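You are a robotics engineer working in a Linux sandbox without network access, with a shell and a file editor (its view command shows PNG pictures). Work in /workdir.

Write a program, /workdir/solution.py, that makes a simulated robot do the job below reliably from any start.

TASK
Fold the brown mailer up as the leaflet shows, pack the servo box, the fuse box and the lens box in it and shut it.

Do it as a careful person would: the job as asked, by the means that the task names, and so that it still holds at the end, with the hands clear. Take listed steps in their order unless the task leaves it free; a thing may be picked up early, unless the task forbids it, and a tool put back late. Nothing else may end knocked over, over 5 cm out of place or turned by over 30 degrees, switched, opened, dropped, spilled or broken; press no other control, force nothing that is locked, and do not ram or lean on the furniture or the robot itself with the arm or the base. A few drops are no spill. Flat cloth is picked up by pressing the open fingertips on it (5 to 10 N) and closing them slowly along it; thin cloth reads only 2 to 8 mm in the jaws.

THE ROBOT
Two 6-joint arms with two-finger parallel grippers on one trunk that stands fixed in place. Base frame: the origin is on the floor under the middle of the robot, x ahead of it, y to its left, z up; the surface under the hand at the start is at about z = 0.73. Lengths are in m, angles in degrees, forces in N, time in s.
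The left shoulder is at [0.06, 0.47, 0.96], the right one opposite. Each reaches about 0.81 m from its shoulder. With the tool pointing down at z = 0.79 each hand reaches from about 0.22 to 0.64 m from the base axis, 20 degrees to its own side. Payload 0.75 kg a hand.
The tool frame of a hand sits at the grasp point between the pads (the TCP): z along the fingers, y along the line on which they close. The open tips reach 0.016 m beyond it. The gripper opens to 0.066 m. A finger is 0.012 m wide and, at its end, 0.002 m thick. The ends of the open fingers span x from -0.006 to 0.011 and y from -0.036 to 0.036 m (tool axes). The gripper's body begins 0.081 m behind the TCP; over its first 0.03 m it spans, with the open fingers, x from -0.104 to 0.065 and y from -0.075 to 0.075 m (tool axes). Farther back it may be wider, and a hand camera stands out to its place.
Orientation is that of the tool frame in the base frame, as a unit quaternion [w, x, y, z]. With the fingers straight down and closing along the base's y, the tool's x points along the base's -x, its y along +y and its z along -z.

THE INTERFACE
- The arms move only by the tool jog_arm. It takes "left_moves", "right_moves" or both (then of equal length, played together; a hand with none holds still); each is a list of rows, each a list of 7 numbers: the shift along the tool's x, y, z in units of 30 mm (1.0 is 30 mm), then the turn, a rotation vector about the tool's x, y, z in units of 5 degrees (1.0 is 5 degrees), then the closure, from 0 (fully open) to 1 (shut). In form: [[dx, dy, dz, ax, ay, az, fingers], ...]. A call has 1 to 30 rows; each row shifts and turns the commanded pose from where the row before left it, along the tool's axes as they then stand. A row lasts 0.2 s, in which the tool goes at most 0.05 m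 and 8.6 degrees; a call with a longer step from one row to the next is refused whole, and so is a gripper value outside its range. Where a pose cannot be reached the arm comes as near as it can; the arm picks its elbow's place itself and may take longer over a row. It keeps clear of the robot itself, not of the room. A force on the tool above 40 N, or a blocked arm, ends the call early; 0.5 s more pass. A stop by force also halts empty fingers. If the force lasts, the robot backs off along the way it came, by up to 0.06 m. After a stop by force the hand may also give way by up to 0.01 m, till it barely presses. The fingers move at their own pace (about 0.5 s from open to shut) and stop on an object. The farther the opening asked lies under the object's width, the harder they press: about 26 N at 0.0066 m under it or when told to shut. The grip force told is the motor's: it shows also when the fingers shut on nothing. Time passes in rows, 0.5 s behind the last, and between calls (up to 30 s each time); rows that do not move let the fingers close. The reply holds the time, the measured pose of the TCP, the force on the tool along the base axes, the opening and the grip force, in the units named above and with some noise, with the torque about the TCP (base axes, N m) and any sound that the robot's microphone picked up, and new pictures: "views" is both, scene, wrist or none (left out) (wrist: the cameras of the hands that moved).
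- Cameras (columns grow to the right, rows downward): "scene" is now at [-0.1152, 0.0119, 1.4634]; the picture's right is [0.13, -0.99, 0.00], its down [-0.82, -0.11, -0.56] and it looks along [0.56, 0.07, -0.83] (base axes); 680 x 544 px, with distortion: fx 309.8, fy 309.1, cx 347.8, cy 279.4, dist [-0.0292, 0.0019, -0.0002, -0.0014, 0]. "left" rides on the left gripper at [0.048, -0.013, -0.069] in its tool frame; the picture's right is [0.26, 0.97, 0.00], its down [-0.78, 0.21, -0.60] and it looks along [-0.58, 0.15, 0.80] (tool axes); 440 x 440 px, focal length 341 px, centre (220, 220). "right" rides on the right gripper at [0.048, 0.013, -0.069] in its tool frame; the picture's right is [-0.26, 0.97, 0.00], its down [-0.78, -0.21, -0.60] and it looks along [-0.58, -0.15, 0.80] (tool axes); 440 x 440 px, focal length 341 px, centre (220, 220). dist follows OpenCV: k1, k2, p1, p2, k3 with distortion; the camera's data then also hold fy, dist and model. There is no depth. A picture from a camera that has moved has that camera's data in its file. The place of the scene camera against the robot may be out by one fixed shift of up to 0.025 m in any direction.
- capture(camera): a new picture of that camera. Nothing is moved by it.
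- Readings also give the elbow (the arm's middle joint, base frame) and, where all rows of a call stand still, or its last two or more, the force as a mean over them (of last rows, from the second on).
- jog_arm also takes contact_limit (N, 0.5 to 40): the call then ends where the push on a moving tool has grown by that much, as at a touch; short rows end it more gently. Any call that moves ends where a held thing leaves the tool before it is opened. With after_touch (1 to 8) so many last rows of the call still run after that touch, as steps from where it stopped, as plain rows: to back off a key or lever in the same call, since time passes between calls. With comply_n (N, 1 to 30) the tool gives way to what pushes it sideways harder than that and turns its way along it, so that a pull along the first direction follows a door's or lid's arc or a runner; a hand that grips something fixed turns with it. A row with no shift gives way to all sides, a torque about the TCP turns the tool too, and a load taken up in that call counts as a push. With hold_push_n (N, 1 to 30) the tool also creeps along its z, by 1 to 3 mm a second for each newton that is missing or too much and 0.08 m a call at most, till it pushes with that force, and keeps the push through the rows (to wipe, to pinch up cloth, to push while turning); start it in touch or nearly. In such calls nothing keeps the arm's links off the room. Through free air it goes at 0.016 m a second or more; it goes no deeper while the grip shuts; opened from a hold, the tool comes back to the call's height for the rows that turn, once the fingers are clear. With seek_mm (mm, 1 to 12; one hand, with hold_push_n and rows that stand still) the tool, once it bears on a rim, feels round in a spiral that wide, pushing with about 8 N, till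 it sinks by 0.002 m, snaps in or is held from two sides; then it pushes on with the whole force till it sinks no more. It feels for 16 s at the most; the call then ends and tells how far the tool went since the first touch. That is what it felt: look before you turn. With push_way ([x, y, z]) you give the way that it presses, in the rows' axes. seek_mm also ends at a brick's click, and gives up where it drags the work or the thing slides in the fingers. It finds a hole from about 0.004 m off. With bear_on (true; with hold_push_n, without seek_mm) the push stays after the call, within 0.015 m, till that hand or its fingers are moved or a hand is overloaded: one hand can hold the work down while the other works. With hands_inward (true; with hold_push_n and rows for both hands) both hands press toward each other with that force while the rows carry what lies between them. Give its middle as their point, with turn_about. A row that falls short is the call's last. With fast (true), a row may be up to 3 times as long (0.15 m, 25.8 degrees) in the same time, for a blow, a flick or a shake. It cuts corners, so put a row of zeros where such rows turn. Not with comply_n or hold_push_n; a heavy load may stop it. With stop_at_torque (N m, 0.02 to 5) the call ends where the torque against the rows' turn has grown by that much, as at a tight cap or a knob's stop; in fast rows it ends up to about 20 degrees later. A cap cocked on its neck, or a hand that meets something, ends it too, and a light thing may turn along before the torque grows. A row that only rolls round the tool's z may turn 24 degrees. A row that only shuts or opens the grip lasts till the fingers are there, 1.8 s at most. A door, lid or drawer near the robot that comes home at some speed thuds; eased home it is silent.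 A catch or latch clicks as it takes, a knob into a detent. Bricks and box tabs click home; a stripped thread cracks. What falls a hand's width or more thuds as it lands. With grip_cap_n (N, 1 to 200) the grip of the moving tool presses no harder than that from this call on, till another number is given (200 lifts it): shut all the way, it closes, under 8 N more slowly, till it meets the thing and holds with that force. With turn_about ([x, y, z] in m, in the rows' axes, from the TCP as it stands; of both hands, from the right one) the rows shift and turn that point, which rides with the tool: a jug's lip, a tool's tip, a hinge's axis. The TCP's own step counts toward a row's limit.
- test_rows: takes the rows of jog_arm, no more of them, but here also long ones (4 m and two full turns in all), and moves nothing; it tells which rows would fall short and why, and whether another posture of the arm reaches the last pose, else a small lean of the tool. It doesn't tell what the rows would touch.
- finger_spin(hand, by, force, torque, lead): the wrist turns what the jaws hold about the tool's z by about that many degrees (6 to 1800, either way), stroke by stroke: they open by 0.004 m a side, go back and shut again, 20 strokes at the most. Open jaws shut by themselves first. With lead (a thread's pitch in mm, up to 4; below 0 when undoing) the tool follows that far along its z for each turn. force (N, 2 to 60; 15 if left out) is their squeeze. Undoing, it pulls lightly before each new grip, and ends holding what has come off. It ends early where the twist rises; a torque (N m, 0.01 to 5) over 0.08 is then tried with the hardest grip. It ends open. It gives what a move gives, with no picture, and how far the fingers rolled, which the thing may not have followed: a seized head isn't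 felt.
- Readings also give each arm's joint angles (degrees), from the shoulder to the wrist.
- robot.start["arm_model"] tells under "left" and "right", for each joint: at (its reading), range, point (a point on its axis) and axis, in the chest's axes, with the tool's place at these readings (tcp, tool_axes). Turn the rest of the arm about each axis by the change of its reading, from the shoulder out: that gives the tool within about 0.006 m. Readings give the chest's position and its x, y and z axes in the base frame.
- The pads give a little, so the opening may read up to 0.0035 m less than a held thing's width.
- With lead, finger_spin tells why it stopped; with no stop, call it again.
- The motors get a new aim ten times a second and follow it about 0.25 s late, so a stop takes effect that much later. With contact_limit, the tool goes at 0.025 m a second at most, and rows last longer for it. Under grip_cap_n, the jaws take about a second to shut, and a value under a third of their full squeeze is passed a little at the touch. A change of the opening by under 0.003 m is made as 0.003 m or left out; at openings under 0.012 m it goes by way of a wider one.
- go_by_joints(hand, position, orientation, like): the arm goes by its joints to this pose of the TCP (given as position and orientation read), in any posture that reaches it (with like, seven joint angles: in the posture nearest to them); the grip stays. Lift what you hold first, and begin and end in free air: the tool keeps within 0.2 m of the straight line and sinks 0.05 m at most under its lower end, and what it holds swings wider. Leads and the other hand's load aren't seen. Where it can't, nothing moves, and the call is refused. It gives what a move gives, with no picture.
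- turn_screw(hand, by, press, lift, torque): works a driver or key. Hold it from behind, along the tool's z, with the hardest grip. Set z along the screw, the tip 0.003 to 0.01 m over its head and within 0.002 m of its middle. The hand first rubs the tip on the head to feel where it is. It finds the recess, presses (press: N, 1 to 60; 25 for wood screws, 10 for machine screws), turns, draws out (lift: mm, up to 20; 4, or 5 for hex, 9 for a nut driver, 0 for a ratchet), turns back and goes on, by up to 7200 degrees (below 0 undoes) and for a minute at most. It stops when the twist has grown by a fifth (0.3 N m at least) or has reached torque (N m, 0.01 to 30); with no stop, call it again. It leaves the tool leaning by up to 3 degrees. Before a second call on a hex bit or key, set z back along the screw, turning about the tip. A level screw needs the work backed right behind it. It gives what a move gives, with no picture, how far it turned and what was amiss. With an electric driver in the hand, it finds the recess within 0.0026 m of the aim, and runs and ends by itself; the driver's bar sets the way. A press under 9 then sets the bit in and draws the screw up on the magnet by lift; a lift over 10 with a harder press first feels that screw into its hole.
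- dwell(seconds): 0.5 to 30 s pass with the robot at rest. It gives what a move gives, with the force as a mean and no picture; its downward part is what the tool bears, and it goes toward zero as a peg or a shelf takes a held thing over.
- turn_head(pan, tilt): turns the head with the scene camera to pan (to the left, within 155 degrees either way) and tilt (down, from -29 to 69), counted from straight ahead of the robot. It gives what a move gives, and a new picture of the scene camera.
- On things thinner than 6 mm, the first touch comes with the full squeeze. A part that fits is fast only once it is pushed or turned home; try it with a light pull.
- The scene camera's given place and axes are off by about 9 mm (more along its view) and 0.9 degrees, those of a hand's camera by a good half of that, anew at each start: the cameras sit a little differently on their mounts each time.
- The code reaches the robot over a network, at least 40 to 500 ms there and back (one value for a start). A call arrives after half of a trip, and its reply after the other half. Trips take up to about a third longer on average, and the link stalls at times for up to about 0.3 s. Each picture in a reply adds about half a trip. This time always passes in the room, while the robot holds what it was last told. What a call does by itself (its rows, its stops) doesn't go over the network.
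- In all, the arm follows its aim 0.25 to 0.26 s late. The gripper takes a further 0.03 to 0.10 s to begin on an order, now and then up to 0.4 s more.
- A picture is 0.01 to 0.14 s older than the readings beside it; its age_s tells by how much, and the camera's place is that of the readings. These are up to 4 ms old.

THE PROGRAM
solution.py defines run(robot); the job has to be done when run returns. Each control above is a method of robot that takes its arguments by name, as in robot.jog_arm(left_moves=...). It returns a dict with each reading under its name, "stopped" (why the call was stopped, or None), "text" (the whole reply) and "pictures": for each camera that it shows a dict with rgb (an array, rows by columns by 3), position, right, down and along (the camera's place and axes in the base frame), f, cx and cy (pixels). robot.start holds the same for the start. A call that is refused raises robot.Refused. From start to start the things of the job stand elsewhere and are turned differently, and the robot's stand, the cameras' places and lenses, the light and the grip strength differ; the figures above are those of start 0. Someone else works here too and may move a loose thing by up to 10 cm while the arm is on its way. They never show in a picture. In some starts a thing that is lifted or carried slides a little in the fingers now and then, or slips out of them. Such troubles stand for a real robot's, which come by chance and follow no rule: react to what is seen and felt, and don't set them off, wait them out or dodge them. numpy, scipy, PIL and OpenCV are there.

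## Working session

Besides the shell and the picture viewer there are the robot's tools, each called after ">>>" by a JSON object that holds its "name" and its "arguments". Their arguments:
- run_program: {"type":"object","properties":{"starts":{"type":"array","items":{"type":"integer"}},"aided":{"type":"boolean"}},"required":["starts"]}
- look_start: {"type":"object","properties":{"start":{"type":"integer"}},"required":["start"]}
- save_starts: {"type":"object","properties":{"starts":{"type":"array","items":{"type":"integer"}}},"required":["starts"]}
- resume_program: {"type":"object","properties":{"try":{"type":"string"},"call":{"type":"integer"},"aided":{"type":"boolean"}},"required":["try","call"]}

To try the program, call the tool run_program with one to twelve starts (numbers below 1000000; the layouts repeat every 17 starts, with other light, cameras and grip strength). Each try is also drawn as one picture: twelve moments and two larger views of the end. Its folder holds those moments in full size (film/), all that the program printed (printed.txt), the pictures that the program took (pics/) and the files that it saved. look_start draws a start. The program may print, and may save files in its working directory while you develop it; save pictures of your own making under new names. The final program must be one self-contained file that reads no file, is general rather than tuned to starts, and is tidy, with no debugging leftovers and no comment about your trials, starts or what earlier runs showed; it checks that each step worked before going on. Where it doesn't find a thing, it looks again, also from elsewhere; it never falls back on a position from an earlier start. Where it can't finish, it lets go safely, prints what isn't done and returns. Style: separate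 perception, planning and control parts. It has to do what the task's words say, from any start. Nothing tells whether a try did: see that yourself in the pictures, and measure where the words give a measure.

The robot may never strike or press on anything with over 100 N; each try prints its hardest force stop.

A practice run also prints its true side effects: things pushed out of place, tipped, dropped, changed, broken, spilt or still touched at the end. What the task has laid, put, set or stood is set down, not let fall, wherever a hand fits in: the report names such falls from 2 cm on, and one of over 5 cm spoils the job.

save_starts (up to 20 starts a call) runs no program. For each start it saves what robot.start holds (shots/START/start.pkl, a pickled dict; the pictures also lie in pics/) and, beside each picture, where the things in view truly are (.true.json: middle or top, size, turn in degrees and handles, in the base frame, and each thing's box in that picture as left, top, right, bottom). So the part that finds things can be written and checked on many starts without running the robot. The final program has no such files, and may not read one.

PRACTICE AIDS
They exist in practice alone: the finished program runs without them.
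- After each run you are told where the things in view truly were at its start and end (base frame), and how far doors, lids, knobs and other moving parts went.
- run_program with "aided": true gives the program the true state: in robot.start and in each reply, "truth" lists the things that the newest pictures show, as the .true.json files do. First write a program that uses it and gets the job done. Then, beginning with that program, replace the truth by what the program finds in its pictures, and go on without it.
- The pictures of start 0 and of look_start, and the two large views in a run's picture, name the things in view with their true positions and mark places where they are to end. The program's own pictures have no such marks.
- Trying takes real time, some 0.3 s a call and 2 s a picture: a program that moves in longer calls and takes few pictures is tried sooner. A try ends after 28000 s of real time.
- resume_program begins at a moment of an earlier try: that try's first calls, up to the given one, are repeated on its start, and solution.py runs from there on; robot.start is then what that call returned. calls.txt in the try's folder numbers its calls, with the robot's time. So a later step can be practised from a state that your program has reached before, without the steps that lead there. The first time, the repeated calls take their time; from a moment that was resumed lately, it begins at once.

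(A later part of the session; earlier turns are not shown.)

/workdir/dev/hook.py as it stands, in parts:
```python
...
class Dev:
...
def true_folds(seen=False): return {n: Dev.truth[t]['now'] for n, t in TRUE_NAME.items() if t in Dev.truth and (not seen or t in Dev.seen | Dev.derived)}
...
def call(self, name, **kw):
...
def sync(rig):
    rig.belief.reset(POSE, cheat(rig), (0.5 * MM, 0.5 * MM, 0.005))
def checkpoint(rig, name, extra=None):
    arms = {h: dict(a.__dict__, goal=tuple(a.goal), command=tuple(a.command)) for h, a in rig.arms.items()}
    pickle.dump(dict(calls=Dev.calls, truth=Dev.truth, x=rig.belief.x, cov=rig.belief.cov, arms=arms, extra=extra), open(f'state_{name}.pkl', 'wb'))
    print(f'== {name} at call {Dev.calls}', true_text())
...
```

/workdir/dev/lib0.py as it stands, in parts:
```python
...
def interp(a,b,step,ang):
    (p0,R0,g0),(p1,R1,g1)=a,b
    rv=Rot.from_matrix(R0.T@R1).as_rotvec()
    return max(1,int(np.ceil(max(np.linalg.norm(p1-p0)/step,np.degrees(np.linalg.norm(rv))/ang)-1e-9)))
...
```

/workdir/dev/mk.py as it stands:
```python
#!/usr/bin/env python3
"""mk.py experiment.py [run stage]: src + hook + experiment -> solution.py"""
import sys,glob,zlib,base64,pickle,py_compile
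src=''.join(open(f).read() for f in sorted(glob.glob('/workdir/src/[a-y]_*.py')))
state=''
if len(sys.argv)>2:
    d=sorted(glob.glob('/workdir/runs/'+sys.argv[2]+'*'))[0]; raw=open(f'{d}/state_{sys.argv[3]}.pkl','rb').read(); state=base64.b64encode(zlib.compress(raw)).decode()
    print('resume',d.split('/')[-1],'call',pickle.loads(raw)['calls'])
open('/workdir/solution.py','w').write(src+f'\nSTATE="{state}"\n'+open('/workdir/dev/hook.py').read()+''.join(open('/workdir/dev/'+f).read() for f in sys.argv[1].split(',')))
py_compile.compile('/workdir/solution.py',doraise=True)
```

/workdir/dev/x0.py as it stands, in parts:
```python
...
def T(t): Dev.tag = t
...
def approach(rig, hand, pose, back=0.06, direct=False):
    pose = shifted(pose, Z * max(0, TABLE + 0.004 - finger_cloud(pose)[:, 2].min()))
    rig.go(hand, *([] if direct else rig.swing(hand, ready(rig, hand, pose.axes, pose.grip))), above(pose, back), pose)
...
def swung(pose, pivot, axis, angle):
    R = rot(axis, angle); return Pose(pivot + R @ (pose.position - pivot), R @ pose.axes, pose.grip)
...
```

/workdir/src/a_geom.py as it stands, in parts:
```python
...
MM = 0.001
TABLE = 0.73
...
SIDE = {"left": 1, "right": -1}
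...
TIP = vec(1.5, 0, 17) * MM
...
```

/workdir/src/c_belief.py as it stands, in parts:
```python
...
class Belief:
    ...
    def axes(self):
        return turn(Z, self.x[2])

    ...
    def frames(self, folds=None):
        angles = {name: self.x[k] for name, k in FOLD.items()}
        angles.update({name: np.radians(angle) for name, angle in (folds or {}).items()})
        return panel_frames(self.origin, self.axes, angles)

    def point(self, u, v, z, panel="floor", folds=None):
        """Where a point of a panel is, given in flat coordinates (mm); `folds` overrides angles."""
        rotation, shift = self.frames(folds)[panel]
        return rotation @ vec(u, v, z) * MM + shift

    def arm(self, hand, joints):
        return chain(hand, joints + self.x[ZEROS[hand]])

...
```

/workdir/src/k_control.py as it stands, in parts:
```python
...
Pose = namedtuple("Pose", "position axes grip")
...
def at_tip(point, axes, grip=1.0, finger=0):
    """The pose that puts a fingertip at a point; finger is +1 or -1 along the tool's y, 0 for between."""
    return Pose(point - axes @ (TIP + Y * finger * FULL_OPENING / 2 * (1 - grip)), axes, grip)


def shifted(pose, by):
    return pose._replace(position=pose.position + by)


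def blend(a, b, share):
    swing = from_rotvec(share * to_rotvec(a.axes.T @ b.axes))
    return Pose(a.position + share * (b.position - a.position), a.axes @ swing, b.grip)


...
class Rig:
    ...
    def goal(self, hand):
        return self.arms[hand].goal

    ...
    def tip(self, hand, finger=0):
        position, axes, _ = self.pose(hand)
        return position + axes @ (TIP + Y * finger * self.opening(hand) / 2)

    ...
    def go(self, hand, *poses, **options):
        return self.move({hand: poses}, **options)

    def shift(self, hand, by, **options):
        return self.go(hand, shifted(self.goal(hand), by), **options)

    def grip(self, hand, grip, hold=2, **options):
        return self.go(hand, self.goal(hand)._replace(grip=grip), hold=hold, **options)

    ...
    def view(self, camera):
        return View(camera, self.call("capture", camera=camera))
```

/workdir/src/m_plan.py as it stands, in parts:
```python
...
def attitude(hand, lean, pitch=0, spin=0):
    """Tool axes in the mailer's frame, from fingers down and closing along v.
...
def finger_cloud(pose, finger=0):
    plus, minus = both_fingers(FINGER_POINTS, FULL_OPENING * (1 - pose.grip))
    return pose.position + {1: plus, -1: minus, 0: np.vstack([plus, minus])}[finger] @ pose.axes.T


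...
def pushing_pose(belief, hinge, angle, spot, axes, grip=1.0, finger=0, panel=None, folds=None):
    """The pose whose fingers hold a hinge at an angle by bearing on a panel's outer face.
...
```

```bash
cd /workdir; cat > dev/x3.py <<'E'
WALL_KEYS = np.array([  # outer, top, inner, reach, lean, pitch, spin, width, u, force
    (0, 0, 20, 37, 44, 0, 90, 0, 0, 0), (45, 8, 32, 25, 34, -8, 125, 0, 0, 1), (80, 8, 30, 10, 20, -20, 172, 0, 4, 1.5), (91, 12, 32, 9, 14, -24, 180, 0, 8, 3),
    (91, 40, 36, 9, 8, -24, 180, 0, 8, 9), (91, 68, 38, 9, 3, -24, 180, 0, 8, 9), (91, 92, 40, 9, 0, -24, 180, 0, 8, 9),
    (90, 85, 62, 25, 0, -24, 180, 36, 8, 4), (90, 80, 85, 40, 0, -24, 180, 26, 8, 2)], float)
def wall_at(b, hand, t):
    s = SIDE[hand]
    al, top, inner, d, lean, pitch, spin, w, u, force = [np.interp(t, range(len(WALL_KEYS)), c) for c in WALL_KEYS.T]
    f = {hand + ' outer': al, hand + ' top': top, hand + ' inner': inner}
    pose = pushing_pose(b, hand + ' inner', inner, (u, s * (159 + d)), b.axes @ attitude(hand, lean, pitch, spin), 1 - w / 66, s, folds=f)
    return pose, force * b.frames(f)[hand + ' inner'][0][:, 2]
def wall_steps(rig, hand, ts):
    b = rig.belief; arm = rig.arms[hand]
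    for t in ts:
        T(f'wall{t}'); arm.push = wall_at(b, hand, t)[1]; rig.go(hand, *[wall_at(b, hand, x)[0] for x in (t - 0.375, t - 0.25, t - 0.125, t)], step=0.008, hold=1 if t > 3 else 0)
def main(rig, extra):
    up = [Pose(*p) for p in extra]; h = 'right'; b = rig.belief; arm = rig.arms[h]; Dev.finger[h] = -1
    first = wall_at(b, h, 0)[0]; first = shifted(first, Z * max(0, TABLE + 0.004 - finger_cloud(first)[:, 2].min()))
    T('wall'); approach(rig, h, shifted(first, b.axes @ Y * -0.025))
    wall_steps(rig, h, np.arange(0.5, 3.01, 0.5))
    rig.go('left', *up[:2], step=0.002, hold=2)
    for k in range(3):
        t = true_folds(); f, k_ = t['front'], t['back']
        if abs(f - 88) < 2 and abs(k_ - 88) < 2: break
        g = rig.goal('left'); dw = 0.86 * (176 - f - k_) * 0.7; pivot = rig.tip('left')
        g = swung(g, pivot, b.axes @ Y, np.clip(-(k_ - f) * 1.2, -4, 4) * (k < 2))
        rig.go('left', shifted(g, -Z * dw * 0.42 * MM)._replace(grip=min(1, g.grip + dw / 66)), step=0.002, step_angle=2, hold=2)
    sync(rig); checkpoint(rig, 'U')
    wall_steps(rig, h, np.arange(3.5, 6.01, 0.5)); rig.call('dwell', seconds=5); checkpoint(rig, 'T')
    wall_steps(rig, h, np.arange(6.5, 8.01, 0.5)); checkpoint(rig, 'S1'); sync(rig)
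    def pinch(z=20): return at_tip(b.point(10, -89.7, z), b.axes @ attitude(h, 0, -24, 180), 1.0)
    arm.push = np.zeros(3); T('pinch'); rig.go(h, pinch()._replace(grip=0.75), hold=2); rig.go(h, pinch(), hold=10); rig.view('right'); checkpoint(rig, 'S2')
    T('open'); rig.grip(h, 0.6); rig.shift(h, -rig.goal(h).axes[:, 2] * 0.07); rig.call('dwell', seconds=4); rig.view('right')
E
python3 dev/mk.py x0.py,x3.py 043 H
```

```text
resume 043_start4 call 203
```

>>> {"name": "resume_program", "arguments": {"try": "043_start4", "call": 203, "aided": true}}

```text
start 4: the program ran to its end; ended at 512 s after 22 calls; force stops 1, the hardest at 40 N; side effects: mailer right inner is still touched; mailer left front ear is still touched; mailer left back ear is still touched; picture: runs/056_start4/film.png
truly, at the start (base frame, m): brown mailer middle [0.306, 0.06, 0.731], turned -89.0 degrees; servo box middle [0.438, -0.231, 0.739], turned -18.0 degrees; brown mailer inside top [0.31, 0.06, 0.733], turned -89.0 degrees; fuse box middle [0.296, 0.344, 0.739], turned -11.0 degrees; lens box middle [0.403, 0.298, 0.739], turned 87.0 degrees; brown mailer right outer wall middle [0.307, -0.063, 0.731], turned to -0.0 degrees (shut 90.0, open 0.0); brown mailer right wall top middle [0.307, -0.096, 0.731], turned to 0.0 degrees (shut 90.0, open 0.0); brown mailer right back ear middle [0.392, -0.054, 0.731], turned to 0.0 degrees (shut 90.0, open 0.0); brown mailer right inner wall middle [0.308, -0.129, 0.731], turned to 0.0 degrees (shut 90.0, open 0.0); brown mailer left back ear middle [0.39, 0.175, 0.731], turned to 0.0 degrees (shut 90.0, open 0.0); brown mailer right front ear middle [0.222, -0.056, 0.731], turned to -0.0 degrees (shut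 90.0, open 0.0); brown mailer left inner wall middle [0.304, 0.248, 0.731], turned to 0.0 degrees (shut 90.0, open 0.0); brown mailer left wall top middle [0.305, 0.215, 0.731], turned to 0.0 degrees (shut 90.0, open 0.0); brown mailer right lid wing middle [0.478, -0.043, 0.731], turned to 0.0 degrees (shut 90.0, open 0.0); brown mailer back wall middle [0.392, 0.06, 0.731], turned to -0.0 degrees (shut 90.0, open 0.0); brown mailer left outer wall middle [0.305, 0.183, 0.731], turned to -0.0 degrees (shut 90.0, open 0.0)
truly, at the end (base frame, m): brown mailer middle [0.397, -0.001, 0.731], turned -80.0 degrees; brown mailer inside top [0.401, -0.001, 0.733], turned -80.0 degrees; fuse box middle [0.296, 0.344, 0.739], turned -11.0 degrees; lens box middle [0.403, 0.298, 0.739], turned 87.0 degrees; brown mailer right wall top middle [0.413, -0.089, 0.79], turned to 98.9 degrees (shut 90.0, open 0.0); brown mailer right inner wall middle [0.408, -0.066, 0.769], turned to 35.0 degrees (shut 90.0, open 0.0); brown mailer left back ear middle [0.413, 0.096, 0.76], turned to 82.4 degrees (shut 90.0, open 0.0); brown mailer left front ear middle [0.348, 0.088, 0.76], turned to 75.5 degrees (shut 90.0, open 0.0); brown mailer right outer wall middle [0.413, -0.093, 0.761], turned to 90.4 degrees (shut 90.0, open 0.0); brown mailer right front ear middle [0.38, -0.095, 0.76], turned to 91.9 degrees (shut 90.0, open 0.0); brown mailer right back ear middle [0.444, -0.084, 0.76], turned to 90.7 degrees (shut 90.0, open 0.0); brown mailer left outer wall middle [0.376, 0.12, 0.732], turned to 0.3 degrees (shut 90.0, open 0.0); brown mailer left lid wing middle [0.437, 0.111, 0.846], turned to 0.1 degrees (shut 90.0, open 0.0); brown mailer right lid wing middle [0.471,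 -0.094, 0.846], turned to 4.9 degrees (shut 90.0, open 0.0); brown mailer front wall middle [0.341, -0.011, 0.761], turned to 88.2 degrees (shut 90.0, open 0.0); brown mailer back wall middle [0.453, 0.008, 0.761], turned to 89.2 degrees (shut 90.0, open 0.0)
truly, parts that move: brown mailer right outer wall turns from 90 (shut) to 0 (open) degrees: -0 at the start, -0 to 93 on the way, 90.4 at the end; brown mailer right wall top turns from 90 (shut) to 0 (open) degrees: 0 at the start, -0.6 to 99.3 on the way, 98.9 at the end; brown mailer right back ear turns from 90 (shut) to 0 (open) degrees: 0 at the start, 0 to 111.8 on the way, 90.7 at the end; brown mailer right inner wall turns from 90 (shut) to 0 (open) degrees: 0 at the start, 0 to 44.4 on the way, 35 at the end; brown mailer left back ear turns from 90 (shut) to 0 (open) degrees: 0 at the start, 0 to 102.1 on the way, 82.4 at the end; brown mailer right front ear turns from 90 (shut) to 0 (open) degrees: -0 at the start, -0 to 102.9 on the way, 91.9 at the end; brown mailer left inner wall turns from 90 (shut) to 0 (open) degrees: 0 at the start, 0 to 23.3 on the way, 23.3 at the end; brown mailer left wall top turns from 90 (shut) to 0 (open) degrees: 0 at the start, -0.2 to 0 on the way, -0.2 at the end
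FAILED
```

```bash
cd /workdir; bash dev/L
```

```text
/workdir/runs/056_start4
#204 wall r:-2,-257,97 e1,-29,88 F1,-0,2 w0.0/25 M391,8,7 f=75 b=77 lfe=91 lbe=94 li=23 ri=18
#205 wall r:-0,-228,7 e-0,1,-1 F-4,-2,4 w0.0/24 M391,8,7 f=75 b=77 lfe=91 lbe=94 li=23 ri=18
#206 wall0.5 r:4,-192,40 e5,-5,-1 F7,-0,-4 w0.0/24 M391,10,7 f=75 b=77 lfe=94 lbe=96 li=23 ro=6 rt=8 ri=37
#207 wall1.0 r:1,-149,72 e1,-1,-1 F1,-2,-4 w0.0/25 M391,10,7 f=75 b=77 lfe=94 lbe=96 rfe=96 rbe=88 ro=34 rt=11 ri=44
#208 wall1.5 r:3,-124,78 e1,0,-0 F1,-2,-2 w0.0/25 M391,10,7 f=75 b=77 lfe=94 lbe=96 rfe=96 rbe=88 ro=57 rt=8 ri=38
#209 wall2.0 r:5,-101,75 e0,2,-2 F-3,-5,2 w0.0/25 M391,10,7 f=75 b=77 lfe=94 lbe=96 rfe=96 rbe=88 ro=80 rt=5 ri=28
#210 wall2.5 r:4,-92,74 e-2,2,-3 F-4,-7,3 w0.0/25 M391,10,7 f=75 b=77 lfe=94 lbe=96 rfe=96 rbe=89 ro=87 rt=4 ri=27
#211 wall3.0 r:6,-86,73 e-2,1,-3 F-3,-8,3 w0.0/24 M391,10,7 f=75 b=77 lfe=94 lbe=96 rfe=102 rbe=103 ro=93 rt=4 ri=26
#212 wall3.0 l:5,69,52 e1,-1,1 F-4,3,19 w18.6/0 M391,11,7 f=81 b=84 lfe=93 lbe=98 rfe=103 rbe=112 ro=92 rt=7 ri=27
#213 wall3.0 l:6,68,50 e2,-2,2 F4,-3,16 w11.0/0 M391,11,7 f=85 b=86 lfe=94 lbe=100 rfe=100 rbe=105 ro=91 rt=9 ri=28
#214 wall3.0 l:7,68,48 e2,-1,2 F3,-4,15 w8.4/0 M391,12,7 f=86 b=88 lfe=94 lbe=102 rfe=100 rbe=101 ro=91 rt=8 ri=28
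== U at call 214 M391,12,7 f=86 b=88 lfe=94 lbe=102 rfe=100 rbe=101 ro=91 rt=8 ri=28
#215 wall3.5 r:8,-85,72 e0,-2,-3 F-4,-12,9 w0.0/24 M391,13,8 f=86 b=88 lfe=95 lbe=102 rfe=100 rbe=101 ro=91 rt=23 ri=36
#216 wall4.0 r:8,-82,68 e-0,-2,-3 F-2,-8,10 w0.0/24 M391,13,8 f=86 b=88 lfe=95 lbe=102 rfe=100 rbe=100 ro=91 rt=47 ri=37
#217 wall4.5 r:8,-80,64 e-0,-2,-4 F-2,-4,9 w0.0/24 M391,13,8 f=86 b=88 lfe=94 lbe=102 rfe=97 rbe=90 ro=90 rt=79 ri=33
#218 wall5.0 r:8,-82,62 e1,-6,-2 F-6,-5,14 w0.0/25 M391,13,8 f=87 b=88 lfe=94 lbe=102 rfe=95 rbe=89 ro=88 rt=89 ri=32
#219 wall5.5 r:9,-82,61 e2,-6,1 F-6,-4,16 w0.0/25 M391,13,8 f=87 b=88 lfe=94 lbe=102 rfe=90 rbe=89 ro=87 rt=91 ri=35
#220 wall6.0 r:9,-82,61 e2,-5,4 F-8,-2,15 w0.0/24 M391,13,8 f=87 b=88 lfe=94 lbe=102 rfe=89 rbe=89 ro=87 rt=92 ri=36
#221 wall6.0 M391,13,8 f=87 b=88 lfe=94 lbe=102 rfe=89 rbe=89 ro=88 rt=98 ri=38
== T at call 221 M391,13,8 f=87 b=88 lfe=94 lbe=102 rfe=89 rbe=89 ro=88 rt=98 ri=38
#222 wall6.5 r:11,-73,57 e2,0,7 F-1,11,12 w16.6/0 M393,3,8 f=87 b=88 lfe=84 lbe=90 rfe=89 rbe=89 ro=88 rt=98 ri=40
   near r:ri=1
#223 wall7.0 r:10,-61,58 e1,10,16 F-3,7,13 w34.8/0 M394,-3,9 f=88 b=89 lfe=76 lbe=82 rfe=89 rbe=89 ro=88 rt=98 ri=38
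   near r:ri=-1
#224 wall7.5 r:11,-62,57 e2,8,24 F-15,-9,28 w32.6/2 M394,-3,9 f=88 b=89 lfe=75 lbe=82 rfe=90 rbe=90 ro=89 rt=99 ri=40
   near r:ri=-1
#225 wall8.0 r:16,-67,58 e6,8,33 F-1,-2,4 w25.8/0 M397,-1,10 f=88 b=89 lfe=76 lbe=82 rfe=92 rbe=91 ro=90 rt=99 ri=35 stopped in row 5 (right hand): the force on the tool passed its limit at 40 N (the readings are from af
Traceback (most recent call last):
  File "solution.py", line 798, in run
    try: main(rig, extra)
         ~~~~^^^^^^^^^^^^
  File "solution.py", line 1050, in main
    wall_steps(rig, h, np.arange(6.5, 8.01, 0.5)); checkpoint(rig, 'S1'); sync(rig)
    ~~~~~~~~~~^^^^^^^^^^^^^^^^^^^^^^^^^^^^^^^^^^^
  File "solution.py", line 1035, in wall_steps
    T(f'wall{t}'); arm.push = wall_at(b, hand, t)[1]; rig.go(hand, *[wall_at(b, hand, x)[0] for x in (t - 0.375, t - 0.25, t - 0.125, t)], step=0.008, hold=1 if t > 3 else 0)
                                                      ~~~~~~^^^^^^^^^^^^^^^^^^^^^^^^^^^^^^^^^^^^^^^^^^^^^^^^^^^^^^^^^^^^^^^^^^^^^^^^^^^^^^^^^^^^^^^^^^^^^^^^^^^^^^^^^^^^^^^^^^
  File "solution.py", line 642, in go
    return self.move({hand: poses}, **options)
           ~~~~~~~~~^^^^^^^^^^^^^^^^^^^^^^^^^^
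  File "solution.py", line 816, in move
    return _move(self, paths, *a, **kw)
  File "solution.py", line 631, in move
    raise Failure(f"a move was cut short: {reply['stopped'] or 'out of reach'}")
<run_path>.Failure: a move was cut short: stopped in row 5 (right hand): the force on the tool passed its limit at 40 N (the readings are from after the stop); the commanded pose is now the measured one
```

```bash
cd /workdir; python3 - <<'E'
s=open('dev/x3.py').read()
s=s.replace("""    (91, 40, 36, 9, 8, -24, 180, 0, 8, 9), (91, 68, 38, 9, 3, -24, 180, 0, 8, 9), (91, 92, 40, 9, 0, -24, 180, 0, 8, 9),
    (90, 85, 62, 25, 0, -24, 180, 36, 8, 4), (90, 80, 85, 40, 0, -24, 180, 26, 8, 2)], float)""","""    (91, 40, 36, 9, 8, -24, 180, 40, 8, 7), (91, 68, 38, 9, 3, -24, 180, 40, 8, 6), (91, 88, 40, 10, 0, -24, 180, 40, 8, 5),
    (90, 85, 62, 27, 0, -24, 180, 38, 8, 3), (90, 80, 85, 42, 0, -24, 180, 26, 8, 2)], float)""").replace("(91, 12, 32, 9, 14, -24, 180, 0, 8, 3)","(91, 12, 32, 9, 14, -24, 180, 40, 8, 3)")
a=s.index("def main"); b=s.index("    wall_steps(rig, h, np.arange(3.5")
s=s[:a]+"""def main(rig, extra):
    h = 'right'; b = rig.belief; arm = rig.arms[h]; Dev.finger[h] = -1
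    p0, p1 = rig.goal(h), wall_at(b, h, 3)[0]; rig.go(h, *[blend(p0, p1, x)._replace(grip=1 - x * 40 / 66) for x in np.linspace(0.2, 1, 5)])
"""+s[b:]
open('dev/x3.py','w').write(s)
E
python3 dev/mk.py x0.py,x3.py 056 U
```

```text
resume 056_start4 call 214
```

>>> {"name": "resume_program", "arguments": {"try": "056_start4", "call": 214, "aided": true}}

```text
start 4: the program ran to its end; ended at 511 s after 11 calls; force stops 1, the hardest at 40 N; side effects: mailer right roll is still touched; mailer right inner is still touched; mailer left front ear is still touched; picture: runs/057_start4/film.png
truly, at the start (base frame, m): brown mailer middle [0.306, 0.06, 0.731], turned -89.0 degrees; servo box middle [0.438, -0.231, 0.739], turned -18.0 degrees; brown mailer inside top [0.31, 0.06, 0.733], turned -89.0 degrees; fuse box middle [0.296, 0.344, 0.739], turned -11.0 degrees; lens box middle [0.403, 0.298, 0.739], turned 87.0 degrees; brown mailer right outer wall middle [0.307, -0.063, 0.731], turned to -0.0 degrees (shut 90.0, open 0.0); brown mailer right wall top middle [0.307, -0.096, 0.731], turned to 0.0 degrees (shut 90.0, open 0.0); brown mailer right back ear middle [0.392, -0.054, 0.731], turned to 0.0 degrees (shut 90.0, open 0.0); brown mailer right inner wall middle [0.308, -0.129, 0.731], turned to 0.0 degrees (shut 90.0, open 0.0); brown mailer left back ear middle [0.39, 0.175, 0.731], turned to 0.0 degrees (shut 90.0, open 0.0); brown mailer right front ear middle [0.222, -0.056, 0.731], turned to -0.0 degrees (shut 90.0, open 0.0); brown mailer left inner wall middle [0.304, 0.248, 0.731], turned to 0.0 degrees (shut 90.0, open 0.0); brown mailer left wall top middle [0.305, 0.215, 0.731], turned to 0.0 degrees (shut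 90.0, open 0.0); brown mailer right lid wing middle [0.478, -0.043, 0.731], turned to 0.0 degrees (shut 90.0, open 0.0); brown mailer back wall middle [0.392, 0.06, 0.731], turned to -0.0 degrees (shut 90.0, open 0.0); brown mailer left outer wall middle [0.305, 0.183, 0.731], turned to -0.0 degrees (shut 90.0, open 0.0)
truly, at the end (base frame, m): brown mailer middle [0.396, 0.033, 0.731], turned -76.0 degrees; brown mailer inside top [0.4, 0.034, 0.733], turned -76.0 degrees; fuse box middle [0.296, 0.344, 0.739], turned -11.0 degrees; lens box middle [0.403, 0.298, 0.739], turned 87.0 degrees; brown mailer right wall top middle [0.418, -0.057, 0.794], turned to 6.7 degrees (shut 90.0, open 0.0); brown mailer right inner wall middle [0.414, -0.04, 0.821], turned to 28.7 degrees (shut 90.0, open 0.0); brown mailer left back ear middle [0.407, 0.127, 0.76], turned to 91.4 degrees (shut 90.0, open 0.0); brown mailer left front ear middle [0.346, 0.103, 0.759], turned to 112.1 degrees (shut 90.0, open 0.0); brown mailer right outer wall middle [0.418, -0.058, 0.761], turned to 90.6 degrees (shut 90.0, open 0.0); brown mailer right front ear middle [0.387, -0.059, 0.759], turned to 97.1 degrees (shut 90.0, open 0.0); brown mailer right back ear middle [0.449, -0.045, 0.76], turned to 95.0 degrees (shut 90.0, open 0.0); brown mailer right lid wing middle [0.481, -0.053, 0.846], turned to -1.1 degrees (shut 90.0, open 0.0); brown mailer left outer wall middle [0.368, 0.152, 0.732], turned to 0.2 degrees (shut 90.0, open 0.0); brown mailer back wall middle [0.452, 0.046, 0.761], turned to 88.1 degrees (shut 90.0, open 0.0); brown mailer front wall middle [0.342, 0.02, 0.761], turned to 91.9 degrees (shut 90.0, open 0.0); brown mailer left lid wing middle [0.433, 0.148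, 0.846], turned to -1.0 degrees (shut 90.0, open 0.0)
truly, parts that move: brown mailer right outer wall turns from 90 (shut) to 0 (open) degrees: -0 at the start, -0 to 93 on the way, 90.6 at the end; brown mailer right wall top turns from 90 (shut) to 0 (open) degrees: 0 at the start, -0.6 to 10.8 on the way, 6.7 at the end; brown mailer right back ear turns from 90 (shut) to 0 (open) degrees: 0 at the start, 0 to 111.8 on the way, 95 at the end; brown mailer right inner wall turns from 90 (shut) to 0 (open) degrees: 0 at the start, 0 to 44.4 on the way, 28.7 at the end; brown mailer left back ear turns from 90 (shut) to 0 (open) degrees: 0 at the start, 0 to 118.9 on the way, 91.4 at the end; brown mailer right front ear turns from 90 (shut) to 0 (open) degrees: -0 at the start, -0 to 102.9 on the way, 97.1 at the end; brown mailer left inner wall turns from 90 (shut) to 0 (open) degrees: 0 at the start, 0 to 23.3 on the way, 23.3 at the end; brown mailer left wall top turns from 90 (shut) to 0 (open) degrees: 0 at the start, -0.2 to 0 on the way, -0.2 at the end
FAILED
```

```bash
cd /workdir; bash dev/L
```

```text
/workdir/runs/057_start4
#215  r:4,-80,75 e-5,6,-2 F4,5,-3 w39.8/0 M387,23,8 f=90 b=91 lfe=107 lbe=114 lw=-2 rfe=97 rbe=90 rw=2 ro=90 rt=3 ri=26
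#216 wall3.5 r:4,-81,71 e-4,1,-3 F-5,-10,6 w39.6/0 M387,23,8 f=90 b=91 lfe=107 lbe=114 lw=-2 rfe=97 rbe=90 rw=2 ro=90 rt=5 ri=25
#217 wall4.0 r:6,-82,68 e-2,-2,-3 F-5,-11,11 w39.2/0 M388,23,8 f=90 b=91 lfe=107 lbe=114 lw=-2 rfe=97 rbe=93 rw=2 ro=91 rt=3 ri=24
#218 wall4.5 r:7,-82,68 e-1,-4,0 F-7,-11,15 w39.2/0 M388,24,8 f=90 b=91 lfe=107 lbe=115 lw=-3 rfe=97 rbe=93 ro=91 rt=3 ri=24
#219 wall5.0 r:10,-81,68 e2,-4,5 F-8,-10,16 w39.2/0 M390,25,9 f=91 b=91 lfe=108 lbe=115 lw=-3 rfe=97 rbe=93 ro=91 rt=4 ri=25
#220 wall5.5 r:11,-80,68 e3,-4,8 F-11,-11,20 w39.2/0 M390,25,10 f=91 b=91 lfe=108 lbe=116 lw=-4 rfe=97 rbe=93 ro=91 rt=5 ri=26
#221 wall6.0 r:12,-80,68 e4,-3,11 F-12,-12,22 w38.8/0 M391,26,10 f=91 b=91 lfe=108 lbe=116 lw=-4 rfe=97 rbe=94 ro=91 rt=6 ri=28
#222 wall6.0 M391,26,10 f=91 b=91 lfe=108 lbe=116 lw=-4 rfe=97 rbe=94 ro=91 rt=6 ri=28
== T at call 222 M391,26,10 f=91 b=91 lfe=108 lbe=116 lw=-4 rfe=97 rbe=94 ro=91 rt=6 ri=28
#223 wall6.5 r:18,-78,68 e10,-5,19 F-13,-15,27 w38.4/0 M393,28,11 f=91 b=92 lfe=109 lbe=117 lw=-5 rfe=97 rbe=95 ro=91 rt=7 ri=28
   near r:ri=0
#224 wall7.0 r:24,-75,68 e15,-3,27 F-13,-17,31 w38.2/0 M396,31,13 f=92 b=92 lfe=110 lbe=119 rfe=98 rbe=98 rw=-2 ro=91 rt=9 ri=27
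   near r:ri=-1
#225 wall7.5 r:25,-73,69 e17,-4,37 F-2,-3,3 w38.2/0 M396,33,14 f=92 b=88 lfe=112 lbe=92 rfe=97 rbe=95 ro=91 rt=7 ri=29 stopped in row 3 (right hand): the force on the tool passed its limit at 40 N (the readings are from 
Traceback (most recent call last):
  File "solution.py", line 798, in run
    try: main(rig, extra)
         ~~~~^^^^^^^^^^^^
  File "solution.py", line 1040, in main
    wall_steps(rig, h, np.arange(6.5, 8.01, 0.5)); checkpoint(rig, 'S1'); sync(rig)
    ~~~~~~~~~~^^^^^^^^^^^^^^^^^^^^^^^^^^^^^^^^^^^
  File "solution.py", line 1035, in wall_steps
    T(f'wall{t}'); arm.push = wall_at(b, hand, t)[1]; rig.go(hand, *[wall_at(b, hand, x)[0] for x in (t - 0.375, t - 0.25, t - 0.125, t)], step=0.008, hold=1 if t > 3 else 0)
                                                      ~~~~~~^^^^^^^^^^^^^^^^^^^^^^^^^^^^^^^^^^^^^^^^^^^^^^^^^^^^^^^^^^^^^^^^^^^^^^^^^^^^^^^^^^^^^^^^^^^^^^^^^^^^^^^^^^^^^^^^^^
  File "solution.py", line 642, in go
    return self.move({hand: poses}, **options)
           ~~~~~~~~~^^^^^^^^^^^^^^^^^^^^^^^^^^
  File "solution.py", line 816, in move
    return _move(self, paths, *a, **kw)
  File "solution.py", line 631, in move
    raise Failure(f"a move was cut short: {reply['stopped'] or 'out of reach'}")
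<run_path>.Failure: a move was cut short: stopped in row 3 (right hand): the force on the tool passed its limit at 40 N (the readings are from after the stop); the commanded pose is now the measured one
```

```bash
cd /workdir; python3 - <<'E'
s=open('dev/x3.py').read()
a=s.index("    p0, p1 = rig.goal"); b=s.index("    wall_steps(rig, h, np.arange(6.5")
s=s[:a]+"""    arm.push = np.zeros(3); T('lift'); rig.go(h, shifted(rig.pose(h), Z * 0.02)); p = wall_at(b, h, 6.3)[0]
    rig.go(h, shifted(p, Z * 0.025), hold=2); sync(rig); rig.go(h, shifted(p, Z * 0.004), step=0.006)
"""+s[b:]
open('dev/x3.py','w').write(s)
E
python3 dev/mk.py x0.py,x3.py 056 T
```

```text
resume 056_start4 call 221
```

>>> {"name": "resume_program", "arguments": {"try": "056_start4", "call": 221, "aided": true}}

```text
start 4: the program ran to its end; ended at 515 s after 7 calls; force stops 1, the hardest at 40 N; side effects: mailer right inner is still touched; mailer left front ear is still touched; picture: runs/058_start4/film.png
truly, at the start (base frame, m): brown mailer middle [0.306, 0.06, 0.731], turned -89.0 degrees; servo box middle [0.438, -0.231, 0.739], turned -18.0 degrees; brown mailer inside top [0.31, 0.06, 0.733], turned -89.0 degrees; fuse box middle [0.296, 0.344, 0.739], turned -11.0 degrees; lens box middle [0.403, 0.298, 0.739], turned 87.0 degrees; brown mailer right outer wall middle [0.307, -0.063, 0.731], turned to -0.0 degrees (shut 90.0, open 0.0); brown mailer right wall top middle [0.307, -0.096, 0.731], turned to 0.0 degrees (shut 90.0, open 0.0); brown mailer right back ear middle [0.392, -0.054, 0.731], turned to 0.0 degrees (shut 90.0, open 0.0); brown mailer right inner wall middle [0.308, -0.129, 0.731], turned to 0.0 degrees (shut 90.0, open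 0.0); brown mailer left back ear middle [0.39, 0.175, 0.731], turned to 0.0 degrees (shut 90.0, open 0.0); brown mailer right front ear middle [0.222, -0.056, 0.731], turned to -0.0 degrees (shut 90.0, open 0.0); brown mailer left inner wall middle [0.304, 0.248, 0.731], turned to 0.0 degrees (shut 90.0, open 0.0); brown mailer left wall top middle [0.305, 0.215, 0.731], turned to 0.0 degrees (shut 90.0, open 0.0); brown mailer right lid wing middle [0.478, -0.043, 0.731], turned to 0.0 degrees (shut 90.0, open 0.0); brown mailer back wall middle [0.392, 0.06, 0.731], turned to -0.0 degrees (shut 90.0, open 0.0); brown mailer left outer wall middle [0.305, 0.183, 0.731], turned to -0.0 degrees (shut 90.0, open 0.0)
truly, at the end (base frame, m): brown mailer middle [0.396, 0.017, 0.731], turned -79.0 degrees; brown mailer inside top [0.4, 0.017, 0.733], turned -79.0 degrees; fuse box middle [0.296, 0.344, 0.739], turned -11.0 degrees; lens box middle [0.403, 0.298, 0.739], turned 87.0 degrees; brown mailer right inner wall middle [0.412, -0.066, 0.79], turned to 34.4 degrees (shut 90.0, open 0.0); brown mailer right wall top middle [0.418, -0.097, 0.787], turned to 78.9 degrees (shut 90.0, open 0.0); brown mailer left back ear middle [0.41, 0.111, 0.76], turned to 90.4 degrees (shut 90.0, open 0.0); brown mailer left front ear middle [0.347, 0.096, 0.761], turned to 96.1 degrees (shut 90.0, open 0.0); brown mailer right outer wall middle [0.417, -0.087, 0.758], turned to 64.8 degrees (shut 90.0, open 0.0); brown mailer right back ear middle [0.445, -0.054, 0.76], turned to 116.2 degrees (shut 90.0, open 0.0); brown mailer right front ear middle [0.376, -0.067, 0.76], turned to 118.4 degrees (shut 90.0, open 0.0); brown mailer right lid wing middle [0.473, -0.074, 0.846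], turned to 4.9 degrees (shut 90.0, open 0.0); brown mailer left outer wall middle [0.372, 0.137, 0.732], turned to 0.1 degrees (shut 90.0, open 0.0); brown mailer left lid wing middle [0.435, 0.13, 0.846], turned to 0.1 degrees (shut 90.0, open 0.0); brown mailer back wall middle [0.452, 0.028, 0.761], turned to 88.8 degrees (shut 90.0, open 0.0); brown mailer left wall top middle [0.366, 0.169, 0.732], turned to -0.2 degrees (shut 90.0, open 0.0)
truly, parts that move: brown mailer right outer wall turns from 90 (shut) to 0 (open) degrees: -0 at the start, -0 to 90.8 on the way, 64.8 at the end; brown mailer right wall top turns from 90 (shut) to 0 (open) degrees: 0 at the start, 0 to 98.3 on the way, 78.9 at the end; brown mailer right back ear turns from 90 (shut) to 0 (open) degrees: 0 at the start, 0 to 116.2 on the way, 116.2 at the end; brown mailer right inner wall turns from 90 (shut) to 0 (open) degrees: 0 at the start, 0 to 50.6 on the way, 34.4 at the end; brown mailer left back ear turns from 90 (shut) to 0 (open) degrees: 0 at the start, 0 to 103.4 on the way, 90.4 at the end; brown mailer right front ear turns from 90 (shut) to 0 (open) degrees: -0 at the start, -0 to 127.1 on the way, 118.4 at the end; brown mailer left inner wall turns from 90 (shut) to 0 (open) degrees: 0 at the start, 0 to 0 on the way, 0 at the end; brown mailer left wall top turns from 90 (shut) to 0 (open) degrees: 0 at the start, -0.2 to 0 on the way, -0.2 at the end
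FAILED
```

```bash
cd /workdir; bash dev/L
```

```text
/workdir/runs/058_start4
#222 lift r:10,-83,76 e1,-1,-3 F1,-2,-4 w0.0/25 M391,13,8 f=87 b=88 lfe=94 lbe=102 rfe=89 ro=69 rt=63 ri=25
#223 lift r:8,-72,77 e0,1,-0 F5,8,-3 w39.0/0 M391,13,8 f=87 b=88 lfe=94 lbe=102 rfe=89 ro=63 rt=70 ri=28
#224 lift r:9,-72,64 e1,2,7 F-4,-3,13 w38.6/0 M392,13,8 f=87 b=88 lfe=94 lbe=102 rfe=99 ro=60 rt=74 ri=41
#225 wall6.5 r:11,-69,63 e2,2,13 F-12,-10,22 w38.4/0 M393,14,9 f=87 b=88 lfe=94 lbe=102 rfe=112 ro=63 rt=66 ri=51
#226 wall7.0 r:15,-67,63 e6,3,22 F-13,-13,28 w38.8/0 M394,15,10 f=87 b=89 lfe=95 lbe=103 rfe=121 ro=64 rt=71 ri=44
#227 wall7.5 r:18,-65,63 e8,5,31 F-15,-14,33 w33.2/4 M395,15,10 f=88 b=89 lfe=95 lbe=103 rfe=127 ro=65 rt=76 ri=38
#228 wall8.0 r:22,-67,64 e12,9,41 F-1,-1,2 w25.6/0 M396,17,11 f=88 b=89 lfe=96 lbe=91 rfe=119 ro=65 rt=79 ri=34 stopped in row 5 (right hand): the force on the tool passed its limit at 40 N (the readings are from after t
Traceback (most recent call last):
  File "solution.py", line 798, in run
    try: main(rig, extra)
         ~~~~^^^^^^^^^^^^
  File "solution.py", line 1040, in main
    wall_steps(rig, h, np.arange(6.5, 8.01, 0.5)); checkpoint(rig, 'S1'); sync(rig)
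    ~~~~~~~~~~^^^^^^^^^^^^^^^^^^^^^^^^^^^^^^^^^^^
  File "solution.py", line 1035, in wall_steps
    T(f'wall{t}'); arm.push = wall_at(b, hand, t)[1]; rig.go(hand, *[wall_at(b, hand, x)[0] for x in (t - 0.375, t - 0.25, t - 0.125, t)], step=0.008, hold=1 if t > 3 else 0)
                                                      ~~~~~~^^^^^^^^^^^^^^^^^^^^^^^^^^^^^^^^^^^^^^^^^^^^^^^^^^^^^^^^^^^^^^^^^^^^^^^^^^^^^^^^^^^^^^^^^^^^^^^^^^^^^^^^^^^^^^^^^^
  File "solution.py", line 642, in go
    return self.move({hand: poses}, **options)
           ~~~~~~~~~^^^^^^^^^^^^^^^^^^^^^^^^^^
  File "solution.py", line 816, in move
    return _move(self, paths, *a, **kw)
  File "solution.py", line 631, in move
    raise Failure(f"a move was cut short: {reply['stopped'] or 'out of reach'}")
<run_path>.Failure: a move was cut short: stopped in row 5 (right hand): the force on the tool passed its limit at 40 N (the readings are from after the stop); the commanded pose is now the measured one
```

```bash
cd /workdir; cat > dev/x3.py <<'E'
WALL_KEYS = np.array([  # outer, top, inner, reach, lean, pitch, spin, width, u, force
    (0, 0, 20, 37, 44, 0, 90, 36, -10, 0), (45, 8, 32, 25, 34, -8, 125, 36, -4, 1), (80, 8, 30, 11, 20, -20, 172, 36, 4, 1.5), (90, 10, 30, 10, 14, -24, 180, 36, 8, 3),
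    (91, 40, 36, 10, 8, -24, 180, 36, 8, 8), (91, 68, 38, 10, 3, -24, 180, 36, 8, 7), (91, 88, 40, 11, 0, -24, 180, 36, 8, 5),
    (90, 85, 62, 27, 0, -24, 180, 36, 8, 3), (90, 80, 85, 42, 0, -24, 180, 28, 8, 2)], float)
def wall_at(b, hand, t):
    s = SIDE[hand]
    al, top, inner, d, lean, pitch, spin, w, u, force = [np.interp(t, range(len(WALL_KEYS)), c) for c in WALL_KEYS.T]
    f = {hand + ' outer': al, hand + ' top': top, hand + ' inner': inner}
    pose = pushing_pose(b, hand + ' inner', inner, (u, s * (159 + d)), b.axes @ attitude(hand, lean, pitch, spin), 1 - w / 66, s, folds=f)
    return pose, force * b.frames(f)[hand + ' inner'][0][:, 2]
def wall_steps(rig, hand, ts):
    b = rig.belief; arm = rig.arms[hand]; arm.pusher = TIP + Y * SIDE[hand] * 0.018
    for t in ts:
        T(f'wall{t}'); arm.push = wall_at(b, hand, t)[1]; rig.go(hand, *[wall_at(b, hand, x)[0] for x in (t - 0.375, t - 0.25, t - 0.125, t)], step=0.008, hold=1 if t > 3 else 0)
def main(rig, extra):
    up = [Pose(*p) for p in extra]; h = 'right'; b = rig.belief; arm = rig.arms[h]; Dev.finger[h] = -1
    first = wall_at(b, h, 0)[0]; first = shifted(first, Z * max(0, TABLE + 0.004 - finger_cloud(first)[:, 2].min()))
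    T('wall'); approach(rig, h, shifted(first, b.axes @ Y * -0.025))
    wall_steps(rig, h, np.arange(0.5, 3.01, 0.5))
    rig.go('left', *up[:2], step=0.002, hold=2)
    for k in range(3):
        t = true_folds(); f, k_ = t['front'], t['back']
        if abs(f - 88) < 2.2 and abs(k_ - 88) < 2.2: break
        g = rig.goal('left'); dw = 0.86 * (176 - f - k_) * 0.7; pivot = rig.tip('left')
        g = swung(g, pivot, b.axes @ Y, np.clip(-(k_ - f) * 1.2, -4, 4) * (k < 2))
        rig.go('left', shifted(g, -Z * dw * 0.42 * MM)._replace(grip=min(1, g.grip + dw / 66)), step=0.002, step_angle=2, hold=2)
    sync(rig); checkpoint(rig, 'U')
    wall_steps(rig, h, np.arange(3.5, 6.01, 0.5)); rig.call('dwell', seconds=5); checkpoint(rig, 'T')
    wall_steps(rig, h, np.arange(6.5, 8.01, 0.5)); checkpoint(rig, 'S1'); sync(rig)
    def pinch(z=20): return at_tip(b.point(10, -89.7, z), b.axes @ attitude(h, 0, -24, 180), 1.0)
    arm.push = np.zeros(3); T('pinch'); rig.go(h, pinch()._replace(grip=0.75), hold=2); rig.go(h, pinch(), hold=10); rig.view('right'); checkpoint(rig, 'S2')
    T('open'); rig.grip(h, 0.6); rig.shift(h, -rig.goal(h).axes[:, 2] * 0.07); rig.call('dwell', seconds=4); rig.view('right')
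E
python3 dev/mk.py x0.py,x3.py 043 H
```

```text
resume 043_start4 call 203
```

>>> {"name": "resume_program", "arguments": {"try": "043_start4", "call": 203, "aided": true}}

```text
start 4: the program ran to its end; ended at 517 s after 25 calls; force stops 0; side effects: mailer right back ear is still touched; mailer left front ear is still touched; mailer left back ear is still touched; picture: runs/059_start4/film.png
truly, at the start (base frame, m): brown mailer middle [0.306, 0.06, 0.731], turned -89.0 degrees; servo box middle [0.438, -0.231, 0.739], turned -18.0 degrees; brown mailer inside top [0.31, 0.06, 0.733], turned -89.0 degrees; fuse box middle [0.296, 0.344, 0.739], turned -11.0 degrees; lens box middle [0.403, 0.298, 0.739], turned 87.0 degrees; brown mailer right outer wall middle [0.307, -0.063, 0.731], turned to -0.0 degrees (shut 90.0, open 0.0); brown mailer right wall top middle [0.307, -0.096, 0.731], turned to 0.0 degrees (shut 90.0, open 0.0); brown mailer right back ear middle [0.392, -0.054, 0.731], turned to 0.0 degrees (shut 90.0, open 0.0); brown mailer right inner wall middle [0.308, -0.129, 0.731], turned to 0.0 degrees (shut 90.0, open 0.0); brown mailer left back ear middle [0.39, 0.175, 0.731], turned to 0.0 degrees (shut 90.0, open 0.0); brown mailer right front ear middle [0.222, -0.056, 0.731], turned to -0.0 degrees (shut 90.0, open 0.0); brown mailer left inner wall middle [0.304, 0.248, 0.731], turned to 0.0 degrees (shut 90.0, open 0.0); brown mailer left wall top middle [0.305, 0.215, 0.731], turned to 0.0 degrees (shut 90.0, open 0.0); brown mailer right lid wing middle [0.478, -0.043, 0.731], turned to 0.0 degrees (shut 90.0, open 0.0); brown mailer back wall middle [0.392, 0.06, 0.731], turned to -0.0 degrees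 (shut 90.0, open 0.0); brown mailer left outer wall middle [0.305, 0.183, 0.731], turned to -0.0 degrees (shut 90.0, open 0.0)
truly, at the end (base frame, m): brown mailer middle [0.389, 0.013, 0.731], turned -82.0 degrees; brown mailer inside top [0.393, 0.014, 0.733], turned -82.0 degrees; fuse box middle [0.296, 0.344, 0.739], turned -11.0 degrees; lens box middle [0.403, 0.298, 0.739], turned 87.0 degrees; brown mailer right back ear middle [0.436, -0.054, 0.759], turned to 133.5 degrees (shut 90.0, open 0.0); brown mailer left back ear middle [0.409, 0.102, 0.759], turned to 99.8 degrees (shut 90.0, open 0.0); brown mailer left front ear middle [0.345, 0.097, 0.761], turned to 94.1 degrees (shut 90.0, open 0.0); brown mailer right front ear middle [0.368, -0.077, 0.761], turned to 96.5 degrees (shut 90.0, open 0.0); brown mailer left outer wall middle [0.373, 0.135, 0.732], turned to 0.2 degrees (shut 90.0, open 0.0); brown mailer right outer wall middle [0.405, -0.108, 0.735], turned to 6.5 degrees (shut 90.0, open 0.0); brown mailer left lid wing middle [0.428, 0.123, 0.846], turned to 0.1 degrees (shut 90.0, open 0.0); brown mailer right lid wing middle [0.453, -0.083, 0.846], turned to 4.9 degrees (shut 90.0, open 0.0); brown mailer back wall middle [0.444, 0.021, 0.761], turned to 92.3 degrees (shut 90.0, open 0.0); brown mailer right inner wall middle [0.411, -0.149, 0.768], turned to 72.9 degrees (shut 90.0, open 0.0); brown mailer left wall top middle [0.369, 0.168, 0.732], turned to -0.2 degrees (shut 90.0, open 0.0); brown mailer right wall top middle [0.41, -0.141, 0.739], turned to 0.2 degrees (shut 90.0, open 0.0)
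truly, parts that move: brown mailer right outer wall turns from 90 (shut) to 0 (open) degrees: -0 at the start, -0 to 19.4 on the way, 6.5 at the end; brown mailer right wall top turns from 90 (shut) to 0 (open) degrees: 0 at the start, -0.6 to 13.6 on the way, 0.2 at the end; brown mailer right back ear turns from 90 (shut) to 0 (open) degrees: 0 at the start, 0 to 133.5 on the way, 133.5 at the end; brown mailer right inner wall turns from 90 (shut) to 0 (open) degrees: 0 at the start, 0 to 130 on the way, 72.9 at the end; brown mailer left back ear turns from 90 (shut) to 0 (open) degrees: 0 at the start, 0 to 101.7 on the way, 99.8 at the end; brown mailer right front ear turns from 90 (shut) to 0 (open) degrees: -0 at the start, -0 to 96.5 on the way, 96.5 at the end; brown mailer left inner wall turns from 90 (shut) to 0 (open) degrees: 0 at the start, 0 to 23.3 on the way, 23.3 at the end; brown mailer left wall top turns from 90 (shut) to 0 (open) degrees: 0 at the start, -0.2 to 0 on the way, -0.2 at the end
FAILED
```

```bash
cd /workdir; bash dev/L
```

```text
/workdir/runs/059_start4
#204 wall r:-5,-257,96 e9,-28,88 F1,-0,2 w36.4/0 M391,8,7 f=75 b=77 lfe=91 lbe=94 li=23 ri=18
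#205 wall r:-9,-228,7 e0,1,-1 F-4,-2,4 w36.4/0 M391,8,7 f=75 b=77 lfe=91 lbe=94 li=23 ri=18
#206 wall0.5 r:-3,-192,40 e5,-5,-1 F7,-1,-2 w36.4/1 M391,12,7 f=76 b=78 lfe=95 lbe=98 li=23 ro=3 rt=8 ri=39
#207 wall1.0 r:-2,-148,71 e2,-1,-2 F1,-2,-4 w36.2/0 M391,12,7 f=75 b=78 lfe=95 lbe=98 rfe=96 rbe=88 ro=19 rt=14 ri=65
#208 wall1.5 r:-1,-122,78 e-1,1,-1 F-1,-2,-2 w36.4/0 M391,12,7 f=76 b=78 lfe=95 lbe=98 rfe=96 rbe=88 ro=13 rt=9 ri=75
#209 wall2.0 r:3,-100,75 e-1,1,-3 F-5,-6,2 w36.6/0 M391,12,7 f=76 b=78 lfe=95 lbe=98 rfe=96 rbe=88 ro=15 rt=10 ri=89
#210 wall2.5 r:3,-93,74 e-3,2,-4 F-4,-7,2 w36.6/1 M391,12,7 f=76 b=78 lfe=95 lbe=98 rfe=96 rbe=88 ro=18 rt=10 ri=94
#211 wall3.0 r:4,-85,73 e-4,3,-4 F-4,-8,3 w36.6/0 M391,12,8 f=76 b=78 lfe=96 lbe=98 rfe=96 rbe=88 ro=18 rt=10 ri=100
#212 wall3.0 l:5,69,51 e1,-0,1 F-4,1,17 w18.0/0 M391,12,8 f=81 b=85 lfe=95 lbe=100 rfe=96 rbe=88 ro=18 rt=10 ri=100
#213 wall3.0 l:7,69,49 e2,-1,1 F3,-3,16 w12.2/0 M391,12,8 f=86 b=87 lfe=94 lbe=102 rfe=96 rbe=88 ro=18 rt=10 ri=101
== U at call 213 M391,12,8 f=86 b=87 lfe=94 lbe=102 rfe=96 rbe=88 ro=18 rt=10 ri=101
#214 wall3.5 r:2,-80,68 e-6,3,-8 F-3,-7,3 w36.6/0 M391,12,8 f=86 b=87 lfe=94 lbe=102 rfe=96 rbe=88 ro=17 rt=9 ri=111
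#215 wall4.0 r:2,-82,59 e-5,-4,-12 F-2,-7,3 w36.4/1 M391,12,8 f=86 b=87 lfe=94 lbe=102 rfe=96 rbe=88 ro=10 rt=9 ri=117
#216 wall4.5 r:4,-87,54 e-2,-10,-13 F-2,-7,3 w36.4/0 M391,12,8 f=86 b=87 lfe=94 lbe=102 rfe=96 rbe=88 ro=6 rt=8 ri=118
#217 wall5.0 r:9,-92,51 e3,-17,-12 F-3,-6,3 w36.4/0 M391,12,8 f=86 b=87 lfe=94 lbe=101 rfe=96 rbe=88 ro=4 rt=7 ri=115
#218 wall5.5 r:12,-93,49 e6,-17,-10 F-4,-7,4 w36.4/0 M391,12,8 f=86 b=87 lfe=94 lbe=101 rfe=96 rbe=88 ro=4 rt=6 ri=116
#219 wall6.0 r:13,-93,48 e7,-17,-8 F-5,-6,5 w36.4/0 M391,12,8 f=86 b=87 lfe=94 lbe=101 rfe=96 rbe=89 ro=5 rt=7 ri=116
#220 wall6.0 M391,13,8 f=86 b=87 lfe=94 lbe=101 rfe=96 rbe=90 ro=5 rt=7 ri=116
== T at call 220 M391,13,8 f=86 b=87 lfe=94 lbe=101 rfe=96 rbe=90 ro=5 rt=7 ri=116
#221 wall6.5 r:14,-82,48 e7,-10,-1 F-6,-6,8 w36.4/0 M391,13,8 f=86 b=87 lfe=94 lbe=101 rfe=96 rbe=103 ro=10 rt=8 ri=123
#222 wall7.0 r:16,-74,46 e8,-3,6 F-4,-5,12 w36.6/1 M391,13,8 f=86 b=88 lfe=94 lbe=101 rfe=96 rbe=116 ro=11 rt=8 ri=130
#223 wall7.5 r:16,-67,42 e7,3,11 F-3,-4,12 w33.6/0 M391,13,8 f=88 b=92 lfe=93 lbe=99 rfe=96 rbe=124 ro=6 ri=73
#224 wall8.0 r:18,-64,42 e8,10,19 F-2,0,18 w28.0/0 M391,13,8 f=88 b=92 lfe=93 lbe=99 rfe=96 rbe=129 ro=6 ri=73
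== S1 at call 224 M391,13,8 f=88 b=92 lfe=93 lbe=99 rfe=96 rbe=129 ro=6 ri=73
#225 pinch r:18,-64,42 e5,17,21 F-3,-2,16 w17.2/0 M391,13,8 f=88 b=92 lfe=93 lbe=99 rfe=96 rbe=131 ro=6 ri=73
#226 pinch r:15,-67,41 e1,22,21 F-3,0,17 w0.0/26 M391,13,8 f=88 b=92 lfe=93 lbe=99 rfe=96 rbe=124 ro=6
#227 pinch M391,13,8 f=88 b=92 lfe=93 lbe=99 rfe=96 rbe=124 ro=6 right
== S2 at call 227 M391,13,8 f=88 b=92 lfe=93 lbe=99 rfe=96 rbe=124 ro=6
#228 open r:16,-55,42 e3,21,21 F-0,-1,-0 w26.0/0 M389,13,8 f=88 b=92 lfe=94 lbe=100 rfe=96 rbe=134 ro=6 ri=73 right hand out of reach, approached as far as the arm can: row 1 (row 1: the arm can't take that pose from thi
Traceback (most recent call last):
  File "solution.py", line 798, in run
    try: main(rig, extra)
         ~~~~^^^^^^^^^^^^
  File "solution.py", line 1053, in main
    T('open'); rig.grip(h, 0.6); rig.shift(h, -rig.goal(h).axes[:, 2] * 0.07); rig.call('dwell', seconds=4); rig.view('right')
               ~~~~~~~~^^^^^^^^
  File "solution.py", line 648, in grip
    return self.go(hand, self.goal(hand)._replace(grip=grip), hold=hold, **options)
           ~~~~~~~^^^^^^^^^^^^^^^^^^^^^^^^^^^^^^^^^^^^^^^^^^^^^^^^^^^^^^^^^^^^^^^^^
  File "solution.py", line 642, in go
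    return self.move({hand: poses}, **options)
           ~~~~~~~~~^^^^^^^^^^^^^^^^^^^^^^^^^^
  File "solution.py", line 816, in move
    return _move(self, paths, *a, **kw)
  File "solution.py", line 631, in move
    raise Failure(f"a move was cut short: {reply['stopped'] or 'out of reach'}")
<run_path>.Failure: a move was cut short: out of reach
```

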